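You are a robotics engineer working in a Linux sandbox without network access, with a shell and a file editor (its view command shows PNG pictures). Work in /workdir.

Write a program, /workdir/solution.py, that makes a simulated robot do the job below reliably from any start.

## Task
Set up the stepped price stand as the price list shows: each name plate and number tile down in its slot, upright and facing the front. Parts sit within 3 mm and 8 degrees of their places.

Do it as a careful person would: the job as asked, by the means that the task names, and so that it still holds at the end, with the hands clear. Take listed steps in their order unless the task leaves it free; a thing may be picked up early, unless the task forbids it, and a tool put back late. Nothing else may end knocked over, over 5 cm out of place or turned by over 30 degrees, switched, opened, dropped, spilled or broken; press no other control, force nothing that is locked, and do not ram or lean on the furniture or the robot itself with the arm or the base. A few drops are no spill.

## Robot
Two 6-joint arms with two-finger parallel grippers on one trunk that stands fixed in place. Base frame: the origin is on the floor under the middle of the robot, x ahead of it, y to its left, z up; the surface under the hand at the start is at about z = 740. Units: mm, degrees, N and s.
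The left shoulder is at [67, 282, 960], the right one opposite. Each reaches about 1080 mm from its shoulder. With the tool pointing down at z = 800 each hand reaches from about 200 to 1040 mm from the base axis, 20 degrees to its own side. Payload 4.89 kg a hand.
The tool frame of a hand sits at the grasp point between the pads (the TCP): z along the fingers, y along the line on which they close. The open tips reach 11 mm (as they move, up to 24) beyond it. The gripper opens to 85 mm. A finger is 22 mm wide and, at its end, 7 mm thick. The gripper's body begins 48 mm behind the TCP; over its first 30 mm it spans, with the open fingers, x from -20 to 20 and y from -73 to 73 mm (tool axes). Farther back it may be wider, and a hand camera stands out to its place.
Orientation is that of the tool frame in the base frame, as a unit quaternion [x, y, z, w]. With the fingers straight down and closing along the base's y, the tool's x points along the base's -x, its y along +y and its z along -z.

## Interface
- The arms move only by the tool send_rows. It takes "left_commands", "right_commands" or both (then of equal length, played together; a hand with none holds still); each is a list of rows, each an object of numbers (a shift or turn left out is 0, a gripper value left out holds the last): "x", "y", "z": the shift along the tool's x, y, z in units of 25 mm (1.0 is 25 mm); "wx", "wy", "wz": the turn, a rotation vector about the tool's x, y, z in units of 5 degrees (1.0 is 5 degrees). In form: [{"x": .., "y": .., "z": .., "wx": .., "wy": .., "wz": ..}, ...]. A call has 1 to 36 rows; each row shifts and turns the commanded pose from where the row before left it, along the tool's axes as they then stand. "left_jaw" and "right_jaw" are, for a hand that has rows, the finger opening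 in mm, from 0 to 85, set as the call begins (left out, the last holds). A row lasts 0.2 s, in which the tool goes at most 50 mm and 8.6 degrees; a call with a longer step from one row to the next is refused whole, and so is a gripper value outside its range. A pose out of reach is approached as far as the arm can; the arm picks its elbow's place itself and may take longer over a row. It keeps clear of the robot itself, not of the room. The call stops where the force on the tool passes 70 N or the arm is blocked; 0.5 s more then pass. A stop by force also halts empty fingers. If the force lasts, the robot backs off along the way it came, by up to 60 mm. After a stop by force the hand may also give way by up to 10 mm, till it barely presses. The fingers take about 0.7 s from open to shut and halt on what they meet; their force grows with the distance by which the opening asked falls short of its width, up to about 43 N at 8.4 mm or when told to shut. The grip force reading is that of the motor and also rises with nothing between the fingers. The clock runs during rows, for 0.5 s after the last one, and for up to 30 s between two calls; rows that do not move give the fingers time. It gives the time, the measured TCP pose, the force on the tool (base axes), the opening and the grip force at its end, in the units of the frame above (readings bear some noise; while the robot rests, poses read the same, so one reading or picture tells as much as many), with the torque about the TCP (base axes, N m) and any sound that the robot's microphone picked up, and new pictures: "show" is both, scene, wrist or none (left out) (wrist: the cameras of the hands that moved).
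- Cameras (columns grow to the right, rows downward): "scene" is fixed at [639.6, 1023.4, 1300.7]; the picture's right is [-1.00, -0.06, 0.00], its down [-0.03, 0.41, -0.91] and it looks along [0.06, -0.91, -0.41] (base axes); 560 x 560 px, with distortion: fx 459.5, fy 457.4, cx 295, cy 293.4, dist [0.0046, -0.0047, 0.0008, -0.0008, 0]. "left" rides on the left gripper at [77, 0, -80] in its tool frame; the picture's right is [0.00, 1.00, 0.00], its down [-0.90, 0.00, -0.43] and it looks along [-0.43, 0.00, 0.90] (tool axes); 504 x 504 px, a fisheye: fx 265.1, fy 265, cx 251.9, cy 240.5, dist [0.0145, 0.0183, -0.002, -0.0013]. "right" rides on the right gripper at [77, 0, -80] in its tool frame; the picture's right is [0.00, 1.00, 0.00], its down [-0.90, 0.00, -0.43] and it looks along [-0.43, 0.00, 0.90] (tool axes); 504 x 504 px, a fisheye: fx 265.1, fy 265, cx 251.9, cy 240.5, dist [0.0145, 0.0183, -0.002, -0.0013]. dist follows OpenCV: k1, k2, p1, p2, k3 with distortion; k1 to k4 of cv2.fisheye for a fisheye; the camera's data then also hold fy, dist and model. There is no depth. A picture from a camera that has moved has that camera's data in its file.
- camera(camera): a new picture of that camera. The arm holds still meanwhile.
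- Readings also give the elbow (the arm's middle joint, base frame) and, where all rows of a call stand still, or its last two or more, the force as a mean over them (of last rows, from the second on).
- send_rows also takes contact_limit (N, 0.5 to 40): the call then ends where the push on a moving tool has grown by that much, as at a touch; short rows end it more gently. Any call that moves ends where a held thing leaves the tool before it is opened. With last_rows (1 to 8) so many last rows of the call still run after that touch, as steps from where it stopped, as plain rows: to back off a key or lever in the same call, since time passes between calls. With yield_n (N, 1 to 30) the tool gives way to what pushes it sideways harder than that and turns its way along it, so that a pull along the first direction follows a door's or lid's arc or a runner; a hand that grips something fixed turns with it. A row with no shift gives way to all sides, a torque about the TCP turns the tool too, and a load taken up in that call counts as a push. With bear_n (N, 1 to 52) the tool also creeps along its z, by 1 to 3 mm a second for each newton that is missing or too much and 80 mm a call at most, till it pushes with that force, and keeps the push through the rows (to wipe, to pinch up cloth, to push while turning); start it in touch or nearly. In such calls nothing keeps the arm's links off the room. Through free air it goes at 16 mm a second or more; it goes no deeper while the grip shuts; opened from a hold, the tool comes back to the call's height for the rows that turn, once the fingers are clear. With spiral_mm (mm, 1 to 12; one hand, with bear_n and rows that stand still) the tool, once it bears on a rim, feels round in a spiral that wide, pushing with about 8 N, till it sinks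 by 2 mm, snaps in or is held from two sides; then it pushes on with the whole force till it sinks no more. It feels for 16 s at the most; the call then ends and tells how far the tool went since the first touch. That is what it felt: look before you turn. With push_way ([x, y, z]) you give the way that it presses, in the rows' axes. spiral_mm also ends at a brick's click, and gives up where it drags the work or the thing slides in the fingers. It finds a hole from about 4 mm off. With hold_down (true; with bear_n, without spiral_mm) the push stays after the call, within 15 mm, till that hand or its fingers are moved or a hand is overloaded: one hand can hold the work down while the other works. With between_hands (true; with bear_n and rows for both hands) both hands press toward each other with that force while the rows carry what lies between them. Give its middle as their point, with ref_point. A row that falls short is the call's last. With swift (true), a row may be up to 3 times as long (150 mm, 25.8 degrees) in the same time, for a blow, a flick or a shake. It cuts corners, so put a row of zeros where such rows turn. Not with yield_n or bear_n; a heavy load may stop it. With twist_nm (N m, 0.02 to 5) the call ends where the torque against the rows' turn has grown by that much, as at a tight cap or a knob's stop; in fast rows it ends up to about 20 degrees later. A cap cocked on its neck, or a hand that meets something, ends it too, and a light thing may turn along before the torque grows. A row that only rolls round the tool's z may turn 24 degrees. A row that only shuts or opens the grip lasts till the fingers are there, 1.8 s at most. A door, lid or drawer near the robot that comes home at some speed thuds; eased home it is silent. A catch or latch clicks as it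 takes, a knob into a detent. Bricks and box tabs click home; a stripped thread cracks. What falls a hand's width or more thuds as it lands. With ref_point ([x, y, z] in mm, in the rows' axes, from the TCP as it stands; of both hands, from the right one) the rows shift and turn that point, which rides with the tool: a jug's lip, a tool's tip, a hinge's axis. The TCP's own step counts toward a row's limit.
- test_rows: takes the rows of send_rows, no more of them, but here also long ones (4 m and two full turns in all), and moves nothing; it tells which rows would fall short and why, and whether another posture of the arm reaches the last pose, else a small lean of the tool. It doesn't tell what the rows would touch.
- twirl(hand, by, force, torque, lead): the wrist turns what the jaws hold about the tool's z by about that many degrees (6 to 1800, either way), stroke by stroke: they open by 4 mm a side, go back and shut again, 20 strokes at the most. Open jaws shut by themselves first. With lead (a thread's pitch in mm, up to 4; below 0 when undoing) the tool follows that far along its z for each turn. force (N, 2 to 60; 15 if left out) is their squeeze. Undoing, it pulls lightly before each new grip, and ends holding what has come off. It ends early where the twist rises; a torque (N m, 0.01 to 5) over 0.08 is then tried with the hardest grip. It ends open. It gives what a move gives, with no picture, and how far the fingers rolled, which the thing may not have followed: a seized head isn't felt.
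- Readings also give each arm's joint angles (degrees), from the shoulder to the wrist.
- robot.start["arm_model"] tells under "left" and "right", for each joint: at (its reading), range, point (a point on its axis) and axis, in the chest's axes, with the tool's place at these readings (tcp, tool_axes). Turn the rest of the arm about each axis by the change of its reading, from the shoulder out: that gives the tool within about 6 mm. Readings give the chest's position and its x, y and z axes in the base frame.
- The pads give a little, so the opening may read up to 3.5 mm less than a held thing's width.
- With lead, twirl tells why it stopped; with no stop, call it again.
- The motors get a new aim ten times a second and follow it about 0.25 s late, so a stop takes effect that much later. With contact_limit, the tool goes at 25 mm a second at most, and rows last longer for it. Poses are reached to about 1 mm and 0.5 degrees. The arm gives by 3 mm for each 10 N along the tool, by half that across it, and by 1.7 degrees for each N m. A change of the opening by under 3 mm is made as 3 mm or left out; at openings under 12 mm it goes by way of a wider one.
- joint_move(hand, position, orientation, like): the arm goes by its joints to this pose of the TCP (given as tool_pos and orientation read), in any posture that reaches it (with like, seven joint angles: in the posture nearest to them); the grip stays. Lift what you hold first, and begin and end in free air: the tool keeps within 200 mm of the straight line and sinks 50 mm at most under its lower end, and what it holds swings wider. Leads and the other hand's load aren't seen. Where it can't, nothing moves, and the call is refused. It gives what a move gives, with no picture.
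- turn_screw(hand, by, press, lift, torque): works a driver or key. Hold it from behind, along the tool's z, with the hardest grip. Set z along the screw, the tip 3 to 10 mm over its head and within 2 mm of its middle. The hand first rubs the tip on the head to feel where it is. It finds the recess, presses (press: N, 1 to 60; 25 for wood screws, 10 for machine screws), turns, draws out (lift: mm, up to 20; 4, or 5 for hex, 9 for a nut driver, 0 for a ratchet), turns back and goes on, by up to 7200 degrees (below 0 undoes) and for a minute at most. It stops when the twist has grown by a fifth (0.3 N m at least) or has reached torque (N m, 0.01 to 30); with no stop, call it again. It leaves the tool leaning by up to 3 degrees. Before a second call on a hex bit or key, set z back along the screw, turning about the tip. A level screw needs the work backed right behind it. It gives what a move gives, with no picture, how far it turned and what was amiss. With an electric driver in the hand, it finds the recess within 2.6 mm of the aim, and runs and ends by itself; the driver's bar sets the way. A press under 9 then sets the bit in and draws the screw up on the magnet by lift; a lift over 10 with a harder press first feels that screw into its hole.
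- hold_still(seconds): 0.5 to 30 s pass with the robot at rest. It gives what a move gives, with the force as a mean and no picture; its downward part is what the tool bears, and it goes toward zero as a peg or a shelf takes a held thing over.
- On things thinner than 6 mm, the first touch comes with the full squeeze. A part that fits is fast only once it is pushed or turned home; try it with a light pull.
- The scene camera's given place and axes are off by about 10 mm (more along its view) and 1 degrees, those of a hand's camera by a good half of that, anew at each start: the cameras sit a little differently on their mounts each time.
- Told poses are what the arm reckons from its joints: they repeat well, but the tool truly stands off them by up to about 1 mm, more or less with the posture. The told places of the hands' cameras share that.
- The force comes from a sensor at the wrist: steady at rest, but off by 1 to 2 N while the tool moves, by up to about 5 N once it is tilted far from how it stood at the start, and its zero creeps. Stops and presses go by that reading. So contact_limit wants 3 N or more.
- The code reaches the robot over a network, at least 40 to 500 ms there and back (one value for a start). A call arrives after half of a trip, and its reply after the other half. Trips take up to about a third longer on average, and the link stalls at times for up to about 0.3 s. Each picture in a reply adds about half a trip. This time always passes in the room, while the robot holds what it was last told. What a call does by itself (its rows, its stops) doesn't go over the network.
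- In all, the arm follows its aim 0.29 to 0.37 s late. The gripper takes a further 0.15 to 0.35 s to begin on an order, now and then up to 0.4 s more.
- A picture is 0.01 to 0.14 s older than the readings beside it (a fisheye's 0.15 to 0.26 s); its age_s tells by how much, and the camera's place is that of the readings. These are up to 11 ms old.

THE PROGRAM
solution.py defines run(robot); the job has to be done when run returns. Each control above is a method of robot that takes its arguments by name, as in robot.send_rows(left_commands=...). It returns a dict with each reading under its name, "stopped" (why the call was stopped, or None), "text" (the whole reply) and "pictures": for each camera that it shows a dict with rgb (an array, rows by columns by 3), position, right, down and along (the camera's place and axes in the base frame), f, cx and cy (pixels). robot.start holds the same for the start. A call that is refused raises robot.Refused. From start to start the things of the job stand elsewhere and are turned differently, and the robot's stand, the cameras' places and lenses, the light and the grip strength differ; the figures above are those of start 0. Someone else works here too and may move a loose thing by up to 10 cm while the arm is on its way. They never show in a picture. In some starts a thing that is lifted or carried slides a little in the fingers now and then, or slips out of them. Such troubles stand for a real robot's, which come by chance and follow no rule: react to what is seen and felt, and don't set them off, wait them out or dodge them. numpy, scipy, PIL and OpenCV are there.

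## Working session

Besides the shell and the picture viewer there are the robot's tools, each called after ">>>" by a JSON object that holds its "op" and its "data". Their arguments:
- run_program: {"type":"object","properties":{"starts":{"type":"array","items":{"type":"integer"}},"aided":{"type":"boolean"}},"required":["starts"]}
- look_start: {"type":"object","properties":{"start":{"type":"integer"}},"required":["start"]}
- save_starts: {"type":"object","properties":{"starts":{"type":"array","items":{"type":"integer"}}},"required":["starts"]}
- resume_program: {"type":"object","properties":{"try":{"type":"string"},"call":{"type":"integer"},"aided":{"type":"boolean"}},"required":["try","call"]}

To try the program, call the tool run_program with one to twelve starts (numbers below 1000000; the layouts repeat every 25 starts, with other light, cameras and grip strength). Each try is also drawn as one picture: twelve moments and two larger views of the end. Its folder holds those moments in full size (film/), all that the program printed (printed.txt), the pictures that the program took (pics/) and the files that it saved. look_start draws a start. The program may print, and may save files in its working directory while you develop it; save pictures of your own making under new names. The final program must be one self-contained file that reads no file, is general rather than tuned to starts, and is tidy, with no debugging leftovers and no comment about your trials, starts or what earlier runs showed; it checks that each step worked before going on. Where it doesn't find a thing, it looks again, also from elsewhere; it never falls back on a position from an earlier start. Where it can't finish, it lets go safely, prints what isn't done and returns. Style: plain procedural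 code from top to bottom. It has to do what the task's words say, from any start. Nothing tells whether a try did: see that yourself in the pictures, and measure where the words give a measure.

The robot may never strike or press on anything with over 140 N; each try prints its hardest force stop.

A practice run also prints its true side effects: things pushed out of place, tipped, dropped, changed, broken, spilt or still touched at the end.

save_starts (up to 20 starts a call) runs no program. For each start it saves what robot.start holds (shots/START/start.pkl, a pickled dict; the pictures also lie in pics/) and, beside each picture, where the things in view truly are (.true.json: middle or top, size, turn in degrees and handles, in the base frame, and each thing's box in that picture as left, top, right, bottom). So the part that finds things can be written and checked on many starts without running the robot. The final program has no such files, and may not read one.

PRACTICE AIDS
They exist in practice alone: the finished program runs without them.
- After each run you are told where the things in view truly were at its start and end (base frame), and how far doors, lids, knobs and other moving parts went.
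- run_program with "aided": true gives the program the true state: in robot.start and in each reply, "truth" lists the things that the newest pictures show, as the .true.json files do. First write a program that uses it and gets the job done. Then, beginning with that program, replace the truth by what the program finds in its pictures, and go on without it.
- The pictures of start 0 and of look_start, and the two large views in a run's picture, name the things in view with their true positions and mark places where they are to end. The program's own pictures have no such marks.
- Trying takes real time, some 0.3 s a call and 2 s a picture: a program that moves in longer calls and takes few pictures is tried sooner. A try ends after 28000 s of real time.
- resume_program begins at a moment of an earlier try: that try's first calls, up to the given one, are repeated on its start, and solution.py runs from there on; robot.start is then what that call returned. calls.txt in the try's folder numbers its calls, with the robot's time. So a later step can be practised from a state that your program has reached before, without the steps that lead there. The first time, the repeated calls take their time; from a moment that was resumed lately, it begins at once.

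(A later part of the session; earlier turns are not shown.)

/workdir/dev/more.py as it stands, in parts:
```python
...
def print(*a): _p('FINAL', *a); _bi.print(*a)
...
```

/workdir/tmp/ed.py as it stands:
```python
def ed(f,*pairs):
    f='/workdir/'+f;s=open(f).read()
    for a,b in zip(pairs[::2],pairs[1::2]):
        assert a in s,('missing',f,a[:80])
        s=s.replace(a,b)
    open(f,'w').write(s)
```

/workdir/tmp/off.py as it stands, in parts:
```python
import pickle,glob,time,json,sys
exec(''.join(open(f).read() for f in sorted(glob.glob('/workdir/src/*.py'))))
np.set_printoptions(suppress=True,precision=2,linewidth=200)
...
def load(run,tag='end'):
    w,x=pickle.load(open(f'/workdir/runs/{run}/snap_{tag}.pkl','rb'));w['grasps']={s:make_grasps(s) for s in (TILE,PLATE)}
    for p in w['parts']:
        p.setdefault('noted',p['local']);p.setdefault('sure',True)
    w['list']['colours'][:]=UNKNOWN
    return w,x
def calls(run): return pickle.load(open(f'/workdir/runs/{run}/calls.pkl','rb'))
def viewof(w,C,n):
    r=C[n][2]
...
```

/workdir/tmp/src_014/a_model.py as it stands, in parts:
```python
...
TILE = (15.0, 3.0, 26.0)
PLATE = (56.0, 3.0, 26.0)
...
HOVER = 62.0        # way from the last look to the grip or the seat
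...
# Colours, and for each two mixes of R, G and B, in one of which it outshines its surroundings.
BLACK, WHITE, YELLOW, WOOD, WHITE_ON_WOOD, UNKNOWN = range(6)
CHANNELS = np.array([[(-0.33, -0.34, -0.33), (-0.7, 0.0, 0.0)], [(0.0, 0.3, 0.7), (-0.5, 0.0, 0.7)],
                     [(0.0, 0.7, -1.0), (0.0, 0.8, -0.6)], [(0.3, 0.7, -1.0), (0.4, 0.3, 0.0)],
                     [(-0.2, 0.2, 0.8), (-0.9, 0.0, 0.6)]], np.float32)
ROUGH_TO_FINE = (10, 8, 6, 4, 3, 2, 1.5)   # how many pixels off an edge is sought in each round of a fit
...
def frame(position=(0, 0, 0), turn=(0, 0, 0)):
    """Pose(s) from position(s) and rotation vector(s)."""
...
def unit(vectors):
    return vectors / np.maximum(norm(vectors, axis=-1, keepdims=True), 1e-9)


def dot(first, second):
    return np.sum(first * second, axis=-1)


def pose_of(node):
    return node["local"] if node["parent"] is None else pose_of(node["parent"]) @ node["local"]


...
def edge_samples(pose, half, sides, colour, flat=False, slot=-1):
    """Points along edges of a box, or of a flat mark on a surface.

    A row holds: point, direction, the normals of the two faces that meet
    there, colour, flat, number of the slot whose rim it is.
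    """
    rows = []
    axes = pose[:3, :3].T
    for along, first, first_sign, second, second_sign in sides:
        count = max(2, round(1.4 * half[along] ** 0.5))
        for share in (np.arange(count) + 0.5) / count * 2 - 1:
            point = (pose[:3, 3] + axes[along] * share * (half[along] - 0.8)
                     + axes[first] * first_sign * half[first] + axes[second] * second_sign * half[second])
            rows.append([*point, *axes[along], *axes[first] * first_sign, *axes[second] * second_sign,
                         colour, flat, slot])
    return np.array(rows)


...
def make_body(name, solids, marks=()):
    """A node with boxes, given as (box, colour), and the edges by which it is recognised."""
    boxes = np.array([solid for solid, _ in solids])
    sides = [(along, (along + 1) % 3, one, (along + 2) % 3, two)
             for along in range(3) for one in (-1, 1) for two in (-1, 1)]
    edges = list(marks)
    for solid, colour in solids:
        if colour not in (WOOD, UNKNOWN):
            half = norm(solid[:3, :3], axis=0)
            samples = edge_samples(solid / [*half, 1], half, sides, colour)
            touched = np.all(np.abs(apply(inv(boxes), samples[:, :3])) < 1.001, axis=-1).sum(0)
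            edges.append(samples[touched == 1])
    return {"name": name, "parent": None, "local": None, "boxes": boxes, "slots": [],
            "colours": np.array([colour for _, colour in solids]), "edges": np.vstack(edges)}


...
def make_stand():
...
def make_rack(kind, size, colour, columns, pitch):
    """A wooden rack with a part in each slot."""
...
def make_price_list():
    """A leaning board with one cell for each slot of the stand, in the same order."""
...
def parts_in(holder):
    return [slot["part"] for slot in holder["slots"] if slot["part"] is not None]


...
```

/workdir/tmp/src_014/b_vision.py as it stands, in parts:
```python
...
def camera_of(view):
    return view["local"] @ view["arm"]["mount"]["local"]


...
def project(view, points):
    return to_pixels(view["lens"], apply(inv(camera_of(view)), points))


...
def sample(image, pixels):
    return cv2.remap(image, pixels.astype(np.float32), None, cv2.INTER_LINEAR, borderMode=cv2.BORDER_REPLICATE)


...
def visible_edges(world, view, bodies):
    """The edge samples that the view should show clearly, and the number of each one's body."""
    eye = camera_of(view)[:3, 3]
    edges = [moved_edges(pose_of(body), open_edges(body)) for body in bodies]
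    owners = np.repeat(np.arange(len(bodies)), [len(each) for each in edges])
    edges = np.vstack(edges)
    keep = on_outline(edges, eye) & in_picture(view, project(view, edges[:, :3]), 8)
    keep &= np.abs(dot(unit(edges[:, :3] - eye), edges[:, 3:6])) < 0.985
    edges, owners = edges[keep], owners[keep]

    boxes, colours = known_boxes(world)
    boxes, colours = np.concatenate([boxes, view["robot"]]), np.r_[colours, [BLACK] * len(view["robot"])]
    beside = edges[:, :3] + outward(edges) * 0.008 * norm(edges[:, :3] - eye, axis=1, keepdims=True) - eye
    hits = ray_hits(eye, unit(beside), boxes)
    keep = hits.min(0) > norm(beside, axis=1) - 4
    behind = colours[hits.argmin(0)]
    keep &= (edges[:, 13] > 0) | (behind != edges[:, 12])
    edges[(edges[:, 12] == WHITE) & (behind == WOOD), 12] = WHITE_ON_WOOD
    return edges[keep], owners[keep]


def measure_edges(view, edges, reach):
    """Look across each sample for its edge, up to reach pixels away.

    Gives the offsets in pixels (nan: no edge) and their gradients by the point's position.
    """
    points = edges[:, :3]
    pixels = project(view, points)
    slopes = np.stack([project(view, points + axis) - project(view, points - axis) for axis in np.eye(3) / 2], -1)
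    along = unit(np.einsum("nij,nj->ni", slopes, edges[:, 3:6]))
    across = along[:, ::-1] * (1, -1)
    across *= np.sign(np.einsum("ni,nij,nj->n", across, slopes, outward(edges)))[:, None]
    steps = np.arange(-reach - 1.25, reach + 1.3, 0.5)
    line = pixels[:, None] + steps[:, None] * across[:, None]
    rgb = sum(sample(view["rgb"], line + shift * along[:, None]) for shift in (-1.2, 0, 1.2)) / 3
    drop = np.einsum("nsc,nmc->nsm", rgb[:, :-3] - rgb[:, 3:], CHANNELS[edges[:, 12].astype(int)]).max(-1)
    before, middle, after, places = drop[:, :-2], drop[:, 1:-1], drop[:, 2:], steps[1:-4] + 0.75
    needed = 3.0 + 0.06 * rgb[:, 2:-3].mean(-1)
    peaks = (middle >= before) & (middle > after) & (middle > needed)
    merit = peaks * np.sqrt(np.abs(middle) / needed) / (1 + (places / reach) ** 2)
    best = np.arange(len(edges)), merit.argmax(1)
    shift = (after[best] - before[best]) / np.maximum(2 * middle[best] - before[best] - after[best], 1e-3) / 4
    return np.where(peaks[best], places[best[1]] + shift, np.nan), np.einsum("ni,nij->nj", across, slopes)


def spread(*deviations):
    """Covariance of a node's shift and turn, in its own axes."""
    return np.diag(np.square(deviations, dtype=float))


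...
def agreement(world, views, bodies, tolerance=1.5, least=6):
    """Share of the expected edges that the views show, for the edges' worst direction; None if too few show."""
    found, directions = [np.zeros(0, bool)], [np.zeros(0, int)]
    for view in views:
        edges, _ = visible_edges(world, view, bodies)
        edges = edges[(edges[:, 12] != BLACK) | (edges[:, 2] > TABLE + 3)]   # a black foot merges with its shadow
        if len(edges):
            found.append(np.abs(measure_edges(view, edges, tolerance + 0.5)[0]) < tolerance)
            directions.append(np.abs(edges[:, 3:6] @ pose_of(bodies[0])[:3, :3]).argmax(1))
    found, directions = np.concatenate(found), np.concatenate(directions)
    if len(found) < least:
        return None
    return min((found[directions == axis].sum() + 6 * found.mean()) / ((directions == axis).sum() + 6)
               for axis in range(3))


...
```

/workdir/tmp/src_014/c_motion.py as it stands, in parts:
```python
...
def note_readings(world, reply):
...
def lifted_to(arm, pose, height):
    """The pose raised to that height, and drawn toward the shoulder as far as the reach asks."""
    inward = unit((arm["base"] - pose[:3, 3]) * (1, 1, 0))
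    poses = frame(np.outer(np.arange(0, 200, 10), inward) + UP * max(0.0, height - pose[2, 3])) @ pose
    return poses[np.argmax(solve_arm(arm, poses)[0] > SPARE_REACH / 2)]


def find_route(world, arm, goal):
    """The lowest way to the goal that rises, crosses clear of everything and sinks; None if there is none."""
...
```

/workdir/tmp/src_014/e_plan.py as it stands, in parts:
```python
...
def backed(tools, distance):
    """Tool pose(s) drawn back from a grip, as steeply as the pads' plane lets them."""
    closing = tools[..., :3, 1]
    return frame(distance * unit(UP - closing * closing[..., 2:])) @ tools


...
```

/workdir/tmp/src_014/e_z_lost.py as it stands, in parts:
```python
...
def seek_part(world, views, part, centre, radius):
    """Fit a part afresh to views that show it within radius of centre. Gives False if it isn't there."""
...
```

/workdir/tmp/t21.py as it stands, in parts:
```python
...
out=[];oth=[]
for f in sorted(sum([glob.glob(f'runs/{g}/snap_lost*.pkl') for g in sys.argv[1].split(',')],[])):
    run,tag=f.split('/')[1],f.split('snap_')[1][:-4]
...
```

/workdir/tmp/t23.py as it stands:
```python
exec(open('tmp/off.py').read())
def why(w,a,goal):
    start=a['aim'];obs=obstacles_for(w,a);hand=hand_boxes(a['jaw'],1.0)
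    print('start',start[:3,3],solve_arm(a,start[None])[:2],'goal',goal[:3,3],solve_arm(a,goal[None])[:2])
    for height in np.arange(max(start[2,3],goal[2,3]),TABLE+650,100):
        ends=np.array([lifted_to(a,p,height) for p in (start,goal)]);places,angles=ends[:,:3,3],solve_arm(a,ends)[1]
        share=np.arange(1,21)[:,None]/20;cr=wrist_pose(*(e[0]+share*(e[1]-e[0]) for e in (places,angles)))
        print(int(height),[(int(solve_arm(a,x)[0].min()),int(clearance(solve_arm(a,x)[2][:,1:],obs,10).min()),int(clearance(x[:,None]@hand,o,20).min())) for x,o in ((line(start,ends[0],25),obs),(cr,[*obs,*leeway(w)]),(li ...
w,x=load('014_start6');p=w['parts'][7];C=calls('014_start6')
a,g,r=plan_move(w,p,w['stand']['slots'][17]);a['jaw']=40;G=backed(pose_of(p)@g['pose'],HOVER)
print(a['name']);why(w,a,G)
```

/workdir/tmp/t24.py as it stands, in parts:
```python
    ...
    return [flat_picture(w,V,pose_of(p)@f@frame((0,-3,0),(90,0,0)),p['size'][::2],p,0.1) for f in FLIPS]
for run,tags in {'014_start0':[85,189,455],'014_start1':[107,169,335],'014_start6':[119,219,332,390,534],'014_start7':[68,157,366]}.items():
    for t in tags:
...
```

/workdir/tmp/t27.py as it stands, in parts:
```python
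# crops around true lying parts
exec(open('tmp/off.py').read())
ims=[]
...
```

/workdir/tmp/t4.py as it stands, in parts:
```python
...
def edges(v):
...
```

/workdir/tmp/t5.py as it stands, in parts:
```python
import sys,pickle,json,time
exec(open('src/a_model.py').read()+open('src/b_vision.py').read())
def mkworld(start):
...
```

View /workdir/tmp/a.png

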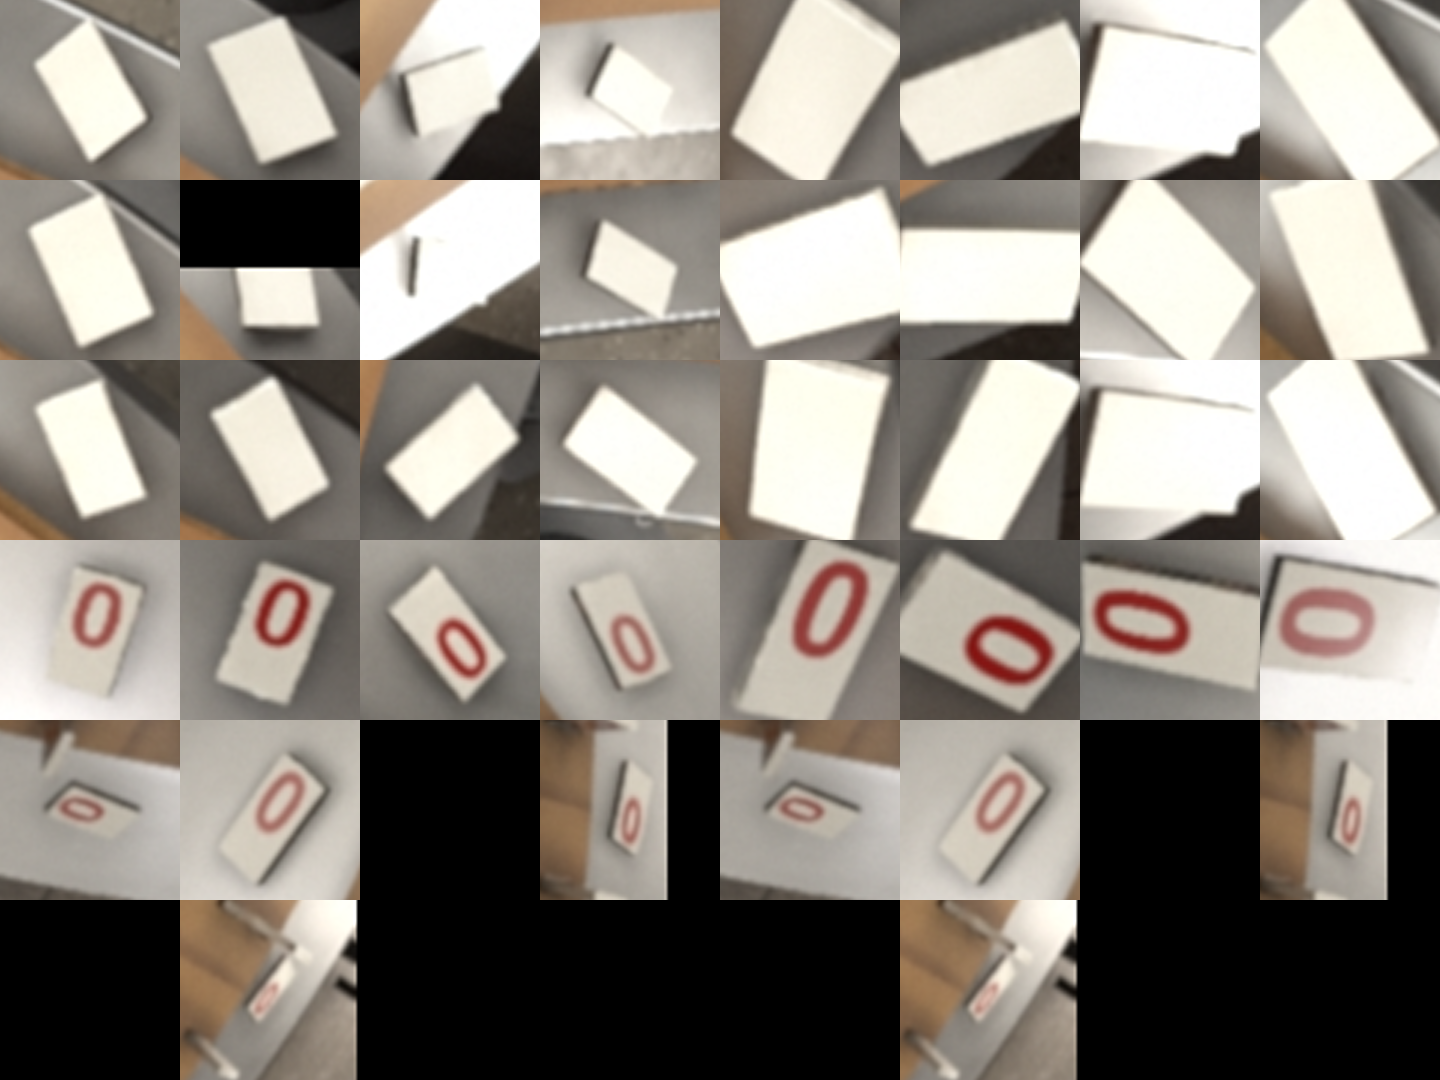

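```bash
cd /workdir && cat > tmp/e1.py <<'EOF'
exec(open('tmp/ed.py').read())
ed('src/a_model.py',
'''BLACK, WHITE, YELLOW, WOOD, WHITE_ON_WOOD, UNKNOWN = range(6)''','''BLACK, WHITE, YELLOW, WOOD, WHITE_ON_WOOD, WHITE_ON_TABLE, UNKNOWN = range(7)''',
'''[(-0.2, 0.2, 0.8), (-0.9, 0.0, 0.6)]], np.float32)''','''[(-0.2, 0.2, 0.8), (-0.9, 0.0, 0.6)], [(0.0, 0.3, 0.7), (0.0, 0.0, -0.7)]], np.float32)''',
'''    A row holds: point, direction, the normals of the two faces that meet
    there, colour, flat, number of the slot whose rim it is.''','''    A row holds: point, direction, the normals of the two faces that meet there, colour,
    flat, number of the slot whose rim it is, thickness of the box under the first face.''',
'''                         colour, flat, slot])''','''                         colour, flat, slot, 2 * half[first]])''',
'''    sides = [(along, (along + 1) % 3, one, (along + 2) % 3, two)
             for along in range(3) for one in (-1, 1) for two in (-1, 1)]
''','',
'''            samples = edge_samples(solid''','''            sides = [(3 - first - second, first, one, second, two) for one in (-1, 1) for two in (-1, 1)
                     for first, second in itertools.combinations(np.argsort(half), 2)]
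            samples = edge_samples(solid''')
ed('src/b_vision.py',
'''    keep &= (edges[:, 13] > 0) | (behind != edges[:, 12])
    edges[(edges[:, 12] == WHITE) & (behind == WOOD), 12] = WHITE_ON_WOOD
''','''    if len(edges):
        behind[(behind < 0) & (sample(view["rgb"], project(view, beside + eye)[None])[0].min(1) > 245)] = WHITE   # glare
    keep &= (edges[:, 13] > 0) | (behind != edges[:, 12])
    edges[(edges[:, 12] == WHITE) & (behind == WOOD), 12] = WHITE_ON_WOOD
    edges[(edges[:, 12] == WHITE) & (behind < 0), 12] = WHITE_ON_TABLE
''',
'def measure_edges(view, edges, reach):','def find_edges(view, edges, reach):',
'''def spread(*deviations):''','''def measure_edges(view, edges, reach):
    """Like find_edges, but a part's narrow side may lie in shadow, so that its edge shows anywhere across it."""
    offsets, gradients = find_edges(view, edges, reach)
    sights = unit(camera_of(view)[:3, 3] - edges[:, :3])
    narrow = np.flatnonzero((edges[:, 15] < 7) & (edges[:, 11] < 0.7) & (dot(sights, edges[:, 6:9]) < -0.2))
    if len(narrow):
        twins = edges[narrow]
        twins[:, :3] -= twins[:, 6:9] * twins[:, 15:]
        twins[twins[:, 12] == WHITE_ON_TABLE, 12] = WHITE
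        outer, inner = offsets[narrow], find_edges(view, twins, reach)[0]
        offsets[narrow] = np.where(np.isnan(outer) | (np.abs(inner) < np.abs(outer)), inner, outer)
        gradients[narrow[(outer < -0.3) & (inner > 0.3)]] = 0
    return offsets, gradients


def spread(*deviations):''')
ed('tmp/off.py','''    w['list']['colours'][:]=UNKNOWN
''','''    w['list']['colours'][:]=UNKNOWN
    R=[make_rack("tile", TILE, WHITE, 5, 53.0), make_rack("plate", PLATE, YELLOW, 2, 135.0)]
    for a,b in zip(w['fixtures']+w['parts'],[make_price_list()]+R+[make_stand()]+parts_in(R[0])+parts_in(R[1])): a['edges']=b['edges']
''')
EOF
python3 tmp/e1.py
cat > tmp/t28.py <<'EOF'
# close-up seeks: error against the truth
exec(open('tmp/off.py').read().replace('/workdir/src/',sys_src:='/workdir/'+(__import__('os').environ.get('SRC','src'))+'/'))
if len(sys.argv)>2: exec(sys.argv[2])
_st=settle
def settle(w,p):
    raw.append(pose_of(p));_st(w,p)
for f in sorted(sum([glob.glob(f'runs/{g}/snap_lost*.pkl') for g in sys.argv[1].split(',')],[])):
    run,tag=f.split('/')[1],f.split('snap_')[1][:-4]
    if run=='014_start1' and int(tag[4:])>600: continue
    w,x=load(run,tag);p=x['part'];V=x['views'];a=x['args'];raw=[]
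    if a[1]>100: continue
    T=[t for t in x['truth'] if sorted(t['size'])==sorted(2*np.array(p['size']))];t=min(T,key=lambda t:norm(t['centre']-a[0]))
    r=seek_part(w,V,p,*a)
    print(run[2:],tag[4:],t['centre'][2],t['tilt'],*([(raw[0][:3,3]-t['centre']).round(1),'%.1f %.1f'%tuple(np.degrees(np.arccos(np.abs(raw[0][2,[2,1]])))),'ag %.2f'%agreement(w,V,[p],1.0),(pose_of(p)[:3,3]-t['centre']).round(1),np.round([agreement(w,[v],[p],2.) or -1 for v in V[4:]],2)] if r else ['no']),flush=True)
EOF
(SRC=tmp/src_014 python3 tmp/t28.py '014*' > tmp/o1.txt 2>&1 &  python3 tmp/t28.py '014*' > tmp/o2.txt 2>&1; wait); cat tmp/o1.txt; echo; cat tmp/o2.txt
```

```text
4_start0 189 761.0 90 [-0.  -0.4  0.3] 88.9 1.1 ag 0.62 [-0.  -0.4  0.5] [1.   0.95 1.   1.  ]
4_start0 463 761.0 90 [0.8 0.9 0.4] 89.7 0.7 ag 0.68 [0.7 0.8 0.5] [0.57 0.88 0.54 0.54]
4_start0 85 761.0 90 [-0.4 -0.1 -0.3] 89.9 0.5 ag 0.62 [-0.4 -0.2 -0.2] [0.91 0.8  0.73 0.73]
4_start0 866 743.0 90 no
4_start0 882 743.0 90 [-0.7 -0.2  1. ] 88.0 12.4 ag 0.53 [-0.7 -0.2  0.9] [0.76 0.53 0.67 0.88]
4_start0 902 743.0 90 [-0.3  0.7 -0.3] 89.5 0.5 ag 0.64 [-0.3  0.7  0. ] [1.   0.62 0.18 0.55]
4_start1 107 761.0 90 [-0.6  1.5 -0.7] 89.5 0.5 ag 0.72 [-0.6  1.5 -0.6] [0.6  0.75 0.67 0.58]
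4_start1 169 761.0 90 [-0.5  1.1 -1. ] 89.9 0.1 ag 0.57 [-0.5  1.1 -0.2] [0.88 0.73 0.94 0.73]
4_start1 343 775.0 37 [ 1.6  1.9 -0.2] 36.6 89.7 ag 0.73 [ 1.6  1.9 -0.1] [1.   0.71 1.   0.18]
4_start1 596 743.0 90 no
4_start6 119 761.0 90 [-0.3  0.5 -0.1] 89.6 0.5 ag 0.88 [-0.4  0.5  0.4] [0.94 0.96 1.   1.  ]
4_start6 219 775.0 37 [-33.8  -7.  -13.7] 89.8 0.9 ag 0.65 [-33.8  -7.  -14. ] [1.   1.   0.87 0.56]
4_start6 340 775.0 37 [-0.3  0.2  0.4] 36.4 89.3 ag 0.98 [-0.3  0.2  0.4] [1. 1. 1. 1.]
4_start6 390 775.0 39 [ 0.6 -0.6  0.4] 37.9 88.5 ag 0.79 [ 0.6 -0.6  0.4] [1.   1.   0.37 0.35]
4_start6 534 761.0 90 [-0.3  0.7 -0.1] 89.6 0.4 ag 0.65 [-0.3  0.6  0.5] [1.   1.   0.86 0.68]
4_start7 157 761.0 90 [ 0.1  0.8 -0.1] 88.4 1.7 ag 0.66 [-0.   1.   0.4] [0.95 0.63 1.   0.88]
4_start7 366 743.0 90 [-0.7  1.   1.6] 83.1 7.6 ag 0.56 [-0.7  1.   1.6] [1.   0.36 0.11 0.82]
4_start7 68 772.0 0 [53.4 83.7 12. ] 0.1 89.9 ag 0.94 [53.4 83.7 12. ] [1. 1. 1. 1.]

4_start0 189 761.0 90 [-0.1 -0.3 -0.1] 89.7 0.3 ag 0.63 [-0.1 -0.3  0.5] [1. 1. 1. 1.]
4_start0 463 761.0 90 [0.6 0.9 0.4] 89.6 0.6 ag 0.65 [0.6 0.7 0.5] [1.   0.88 0.88 0.88]
4_start0 85 761.0 90 [ 0.1  0.4 -0.4] 89.9 0.3 ag 0.62 [ 0.1  0.3 -0.2] [1. 1. 1. 1.]
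4_start0 866 743.0 90 [-0.3  0.8 -0.6] 89.8 0.5 ag 0.75 [-0.3  0.8  0. ] [1.   0.88 0.72 1.  ]
4_start0 882 743.0 90 [-0.1  0.7 -0.5] 89.8 0.4 ag 0.74 [-0.1  0.7  0. ] [1.   0.88 0.88 0.88]
4_start0 902 743.0 90 [-0.3  0.4  0.6] 85.9 4.5 ag 0.80 [-0.3  0.7  0. ] [1.   0.88 0.82 1.  ]
4_start1 107 761.0 90 [-0.8  1.5 -0.8] 90.0 0.1 ag 0.76 [-0.8  1.5 -0.6] [0.85 1.   1.   0.88]
4_start1 169 761.0 90 [-0.5  1.1 -1.1] 89.9 0.1 ag 0.65 [-0.5  1.1 -0.2] [1.   1.   1.   0.88]
4_start1 343 775.0 37 [1.7 2.1 0. ] 37.5 89.4 ag 0.80 [ 1.7  2.  -0. ] [1.   1.   1.   0.34]
4_start1 596 743.0 90 [ 0.9  1.9 -1.1] 89.5 1.2 ag 0.54 [0.9 1.9 0. ] [1. 1. 1. 1.]
4_start6 119 761.0 90 [-0.4  0.4 -0.2] 89.9 0.1 ag 0.83 [-0.4  0.4  0.3] [1.   1.   1.   0.88]
4_start6 219 775.0 37 [-33.9  -7.2 -14. ] 89.8 1.0 ag 0.72 [-34.   -7.2 -14. ] [1.   1.   0.94 1.  ]
4_start6 340 775.0 37 [-0.3  0.2  0.4] 36.4 89.4 ag 0.98 [-0.3  0.2  0.4] [1. 1. 1. 1.]
4_start6 390 775.0 39 [ 0.6 -0.5  0.6] 38.0 88.3 ag 0.94 [ 0.6 -0.5  0.6] [1.   1.   0.72 1.  ]
4_start6 534 761.0 90 [-0.3  0.5 -0.2] 89.7 0.3 ag 0.66 [-0.3  0.5  0.5] [1.   1.   0.76 1.  ]
4_start7 157 761.0 90 [-0.1  1.2 -0.2] 89.8 0.4 ag 0.72 [-0.1  1.2  0.4] [1. 1. 1. 1.]
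4_start7 366 743.0 90 [-0.1  0.8 -0.2] 89.8 0.5 ag 0.80 [-0.2  0.8  0. ] [1.   0.81 0.68 0.88]
4_start7 68 772.0 0 [53.4 83.7 12. ] 0.1 89.9 ag 0.98 [53.4 83.7 12. ] [1. 1. 1. 1.]
```

```bash
cd /workdir && grep -n "> set_part  *1#3" -B8 -A6 runs/014_start6/log.txt | cut -c1-190 | head -40
```

```text
497-  < look_at  arr(4, 3) [-125.     -0.67  140.  ]  = view422 left stray [16. -2. 24.] lean 5 t=1167 cpu=0.1
498-  HOLD view422 True [908] tile rack far  = None [908] plate rack far  = None [908] stand far  = 0.98
499-  < part_in_place  [view422] 0#1  = True 1.00 [ 0.3 -0.2 -0.   0.7] TRUE-est [-0.1  0.5 -0.3] tilt 0/0.7 t=1167 cpu=0.0
500-  PRINT True [0.99,0.00,-0.15,0.00] 0#1 
501-  < put_down  left rest(tile rack [-53. -90.  32.   0.   0.   0.])  = False  t=1167 cpu=0.0
502-< set_part = None SET=True TRUE-est [ 0.2  0.3 -0.3] tilt 0/0.2 t=1167 cpu=0.9
503-< put_down  left rest(tile rack [-53. -90.  32.   0.   0.   0.])  = False  t=1167 cpu=0.0
504-< put_down  right None  = False  t=1167 cpu=0.0
505:> set_part  1#3 rest(stand [  6.  13. 102.   0.   0.   0.]) 
506-  < plan_move  1#3 rest(stand [  6.  13. 102.   0.   0.   0.])  = [left,grasp(6.0 [ -0.   0.  18. 180.   0.   0.]),rest(stand [  6.  13. 102.   0.   0.   0.])]  t=1167 cpu=0.4
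507-  < grip  left 1#3 grasp(6.0 [ -0.   0.  18. 180.   0.   0.])  = False jaw 16.0 lean 5 t=1170 cpu=0.1
508-  < plan_move  1#3 rest(stand [  6.  13. 102.   0.   0.   0.])  = [left,grasp(6.0 [ -0.   0.  18. 180.   0.   0.]),rest(stand [  6.  13. 102.   0.   0.   0.])]  t=1170 cpu=0.5
509-  < grip  left 1#3 grasp(6.0 [ -0.   0.  18. 180.   0.   0.])  = False jaw 16.0 lean 5 t=1171 cpu=0.1
510-  < plan_move  1#3 rest(stand [  6.  13. 102.   0.   0.   0.])  = [left,grasp(6.0 [ -0.   0.  18. 180.   0.   0.]),rest(stand [  6.  13. 102.   0.   0.   0.])]  t=1171 cpu=0.5
511-  < grip  left 1#3 grasp(6.0 [ -0.   0.  18. 180.   0.   0.])  = False jaw 16.0 lean 5 t=1172 cpu=0.1
--
843-> set_part  8#12 rest(stand [ 90. -32.  70.   0.   0.   0.]) 
844-< set_part = None SET=True TRUE-est [-0.9  0.1 -0.2] tilt 0/0.1 t=1692 cpu=0.0
845-< put_down  left rest(tile rack [  0. -90.  32.   0.   0.   0.])  = False  t=1692 cpu=0.0
846-< put_down  right None  = False  t=1692 cpu=0.0
847-> set_part  0#1 rest(stand [126. -32.  70.   0.   0.   0.]) 
848-< set_part = None SET=True TRUE-est [ 0.1 -0.2 -0.3] tilt 0/0.1 t=1692 cpu=0.0
849-< put_down  left rest(tile rack [  0. -90.  32.   0.   0.   0.])  = False  t=1692 cpu=0.0
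850-< put_down  right None  = False  t=1692 cpu=0.0
851:> set_part  1#3 rest(stand [  6.  13. 102.   0.   0.   0.]) 
852-  < plan_move  1#3 rest(stand [  6.  13. 102.   0.   0.   0.])  = [left,grasp(6.0 [ -0.   0.  37. 180.   0.   0.]),rest(stand [  6.  13. 102.   0.   0.   0.])]  t=1692 cpu=0.4
853-    HOLD view622 True [870] tile rack 2.00  = 0.97 [870] plate rack far  = None [870] stand far  = None
854-    < part_in_place  [view622] 1#3  = True 1.00 [ 0.3  0.1 -0.  -0.1] TRUE-est [-0.1  0.3  0.2] tilt 0/0.1 t=1703 cpu=0.0
855-  < grip  left 1#3 grasp(6.0 [ -0.   0.  37. 180.   0.   0.])  = True jaw 5.9 lean 0 t=1708 cpu=0.1
856-    HOLD view627 True [940] tile rack far  = None [940] plate rack far  = None [940] stand 2.00  = 0.96
857-    INHAND view627 1.00 [-0.1 -0.1 -3.5 -0.1  0.1 -0. ] TRUE-est [0.3 0.4 0.2] tilt 0/0.4
--
1034-> set_part  8#12 rest(stand [ 90. -32.  70.   0.   0.   0.]) 
1035-< set_part = None SET=True TRUE-est [-0.7  0.4 -0.1] tilt 0/0.2 t=1820 cpu=0.0
1036-< put_down  left rest(tile rack [ 53. -90.  32.   0.   0.   0.])  = False  t=1820 cpu=0.0
1037-< put_down  right None  = False  t=1820 cpu=0.0
1038-> set_part  0#1 rest(stand [126. -32.  70.   0.   0.   0.]) 
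1039-< set_part = None SET=True TRUE-est [ 0.3  0.1 -0.1] tilt 0/0.2 t=1820 cpu=0.0
1040-< put_down  left rest(tile rack [ 53. -90.  32.   0.   0.   0.])  = False  t=1820 cpu=0.0
1041-< put_down  right None  = False  t=1820 cpu=0.0
```

```bash
cd /workdir && cat > tmp/t23b.py <<'EOF'
exec(open('tmp/t23.py').read().split("w,x=load")[0])
w,x=load('014_start6','lost390');C=calls('014_start6');p=w['parts'][3]
note_readings(w,C[423][2]);a=w['arms'][0];a['aim']=a['local']
G=backed(pose_of(p)@frame((0,0,18),(180,0,0)),HOVER)
why(w,a,G);why(w,a,lifted_to(a,G,970));print(find_route(w,a,G) is None,find_route(w,a,lifted_to(a,G,970)) is None)
EOF
python3 tmp/t23b.py
```

```text
start [340.9 512.3 908.4] (array([585.22]), array([[44.59,  4.89,  0.6 , 23.44]])) goal [362.06 169.6  852.12] (array([516.5]), array([[-19.65,  -0.03,  -0.06, 107.55]]))
908 [(585, 10, 20), (-1, 10, -2), (497, 10, 20)]
1008 [(500, 10, 20), (-1, 10, 20), (437, 10, 20)]
1108 [(409, 10, 20), (-1, 10, 20), (361, 10, 20)]
1208 [(314, 10, 20), (-1, 10, 20), (278, 10, 20)]
1308 [(218, 10, 20), (-1, 10, 20), (189, 10, 20)]
start [340.9 512.3 908.4] (array([585.22]), array([[44.59,  4.89,  0.6 , 23.44]])) goal [362.06 169.6  970.  ] (array([448.39]), array([[-19.65,  -0.03,  -0.06, 107.55]]))
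970 [(534, 10, 20), (-1, 10, 20), (448, 10, 20)]
1070 [(444, 10, 20), (-1, 10, 20), (389, 10, 20)]
1170 [(351, 10, 20), (-1, 10, 20), (309, 10, 20)]
1270 [(255, 10, 20), (-1, 10, 20), (223, 10, 20)]
1370 [(158, 10, 20), (-1, 10, 20), (133, 10, 20)]
True True
```

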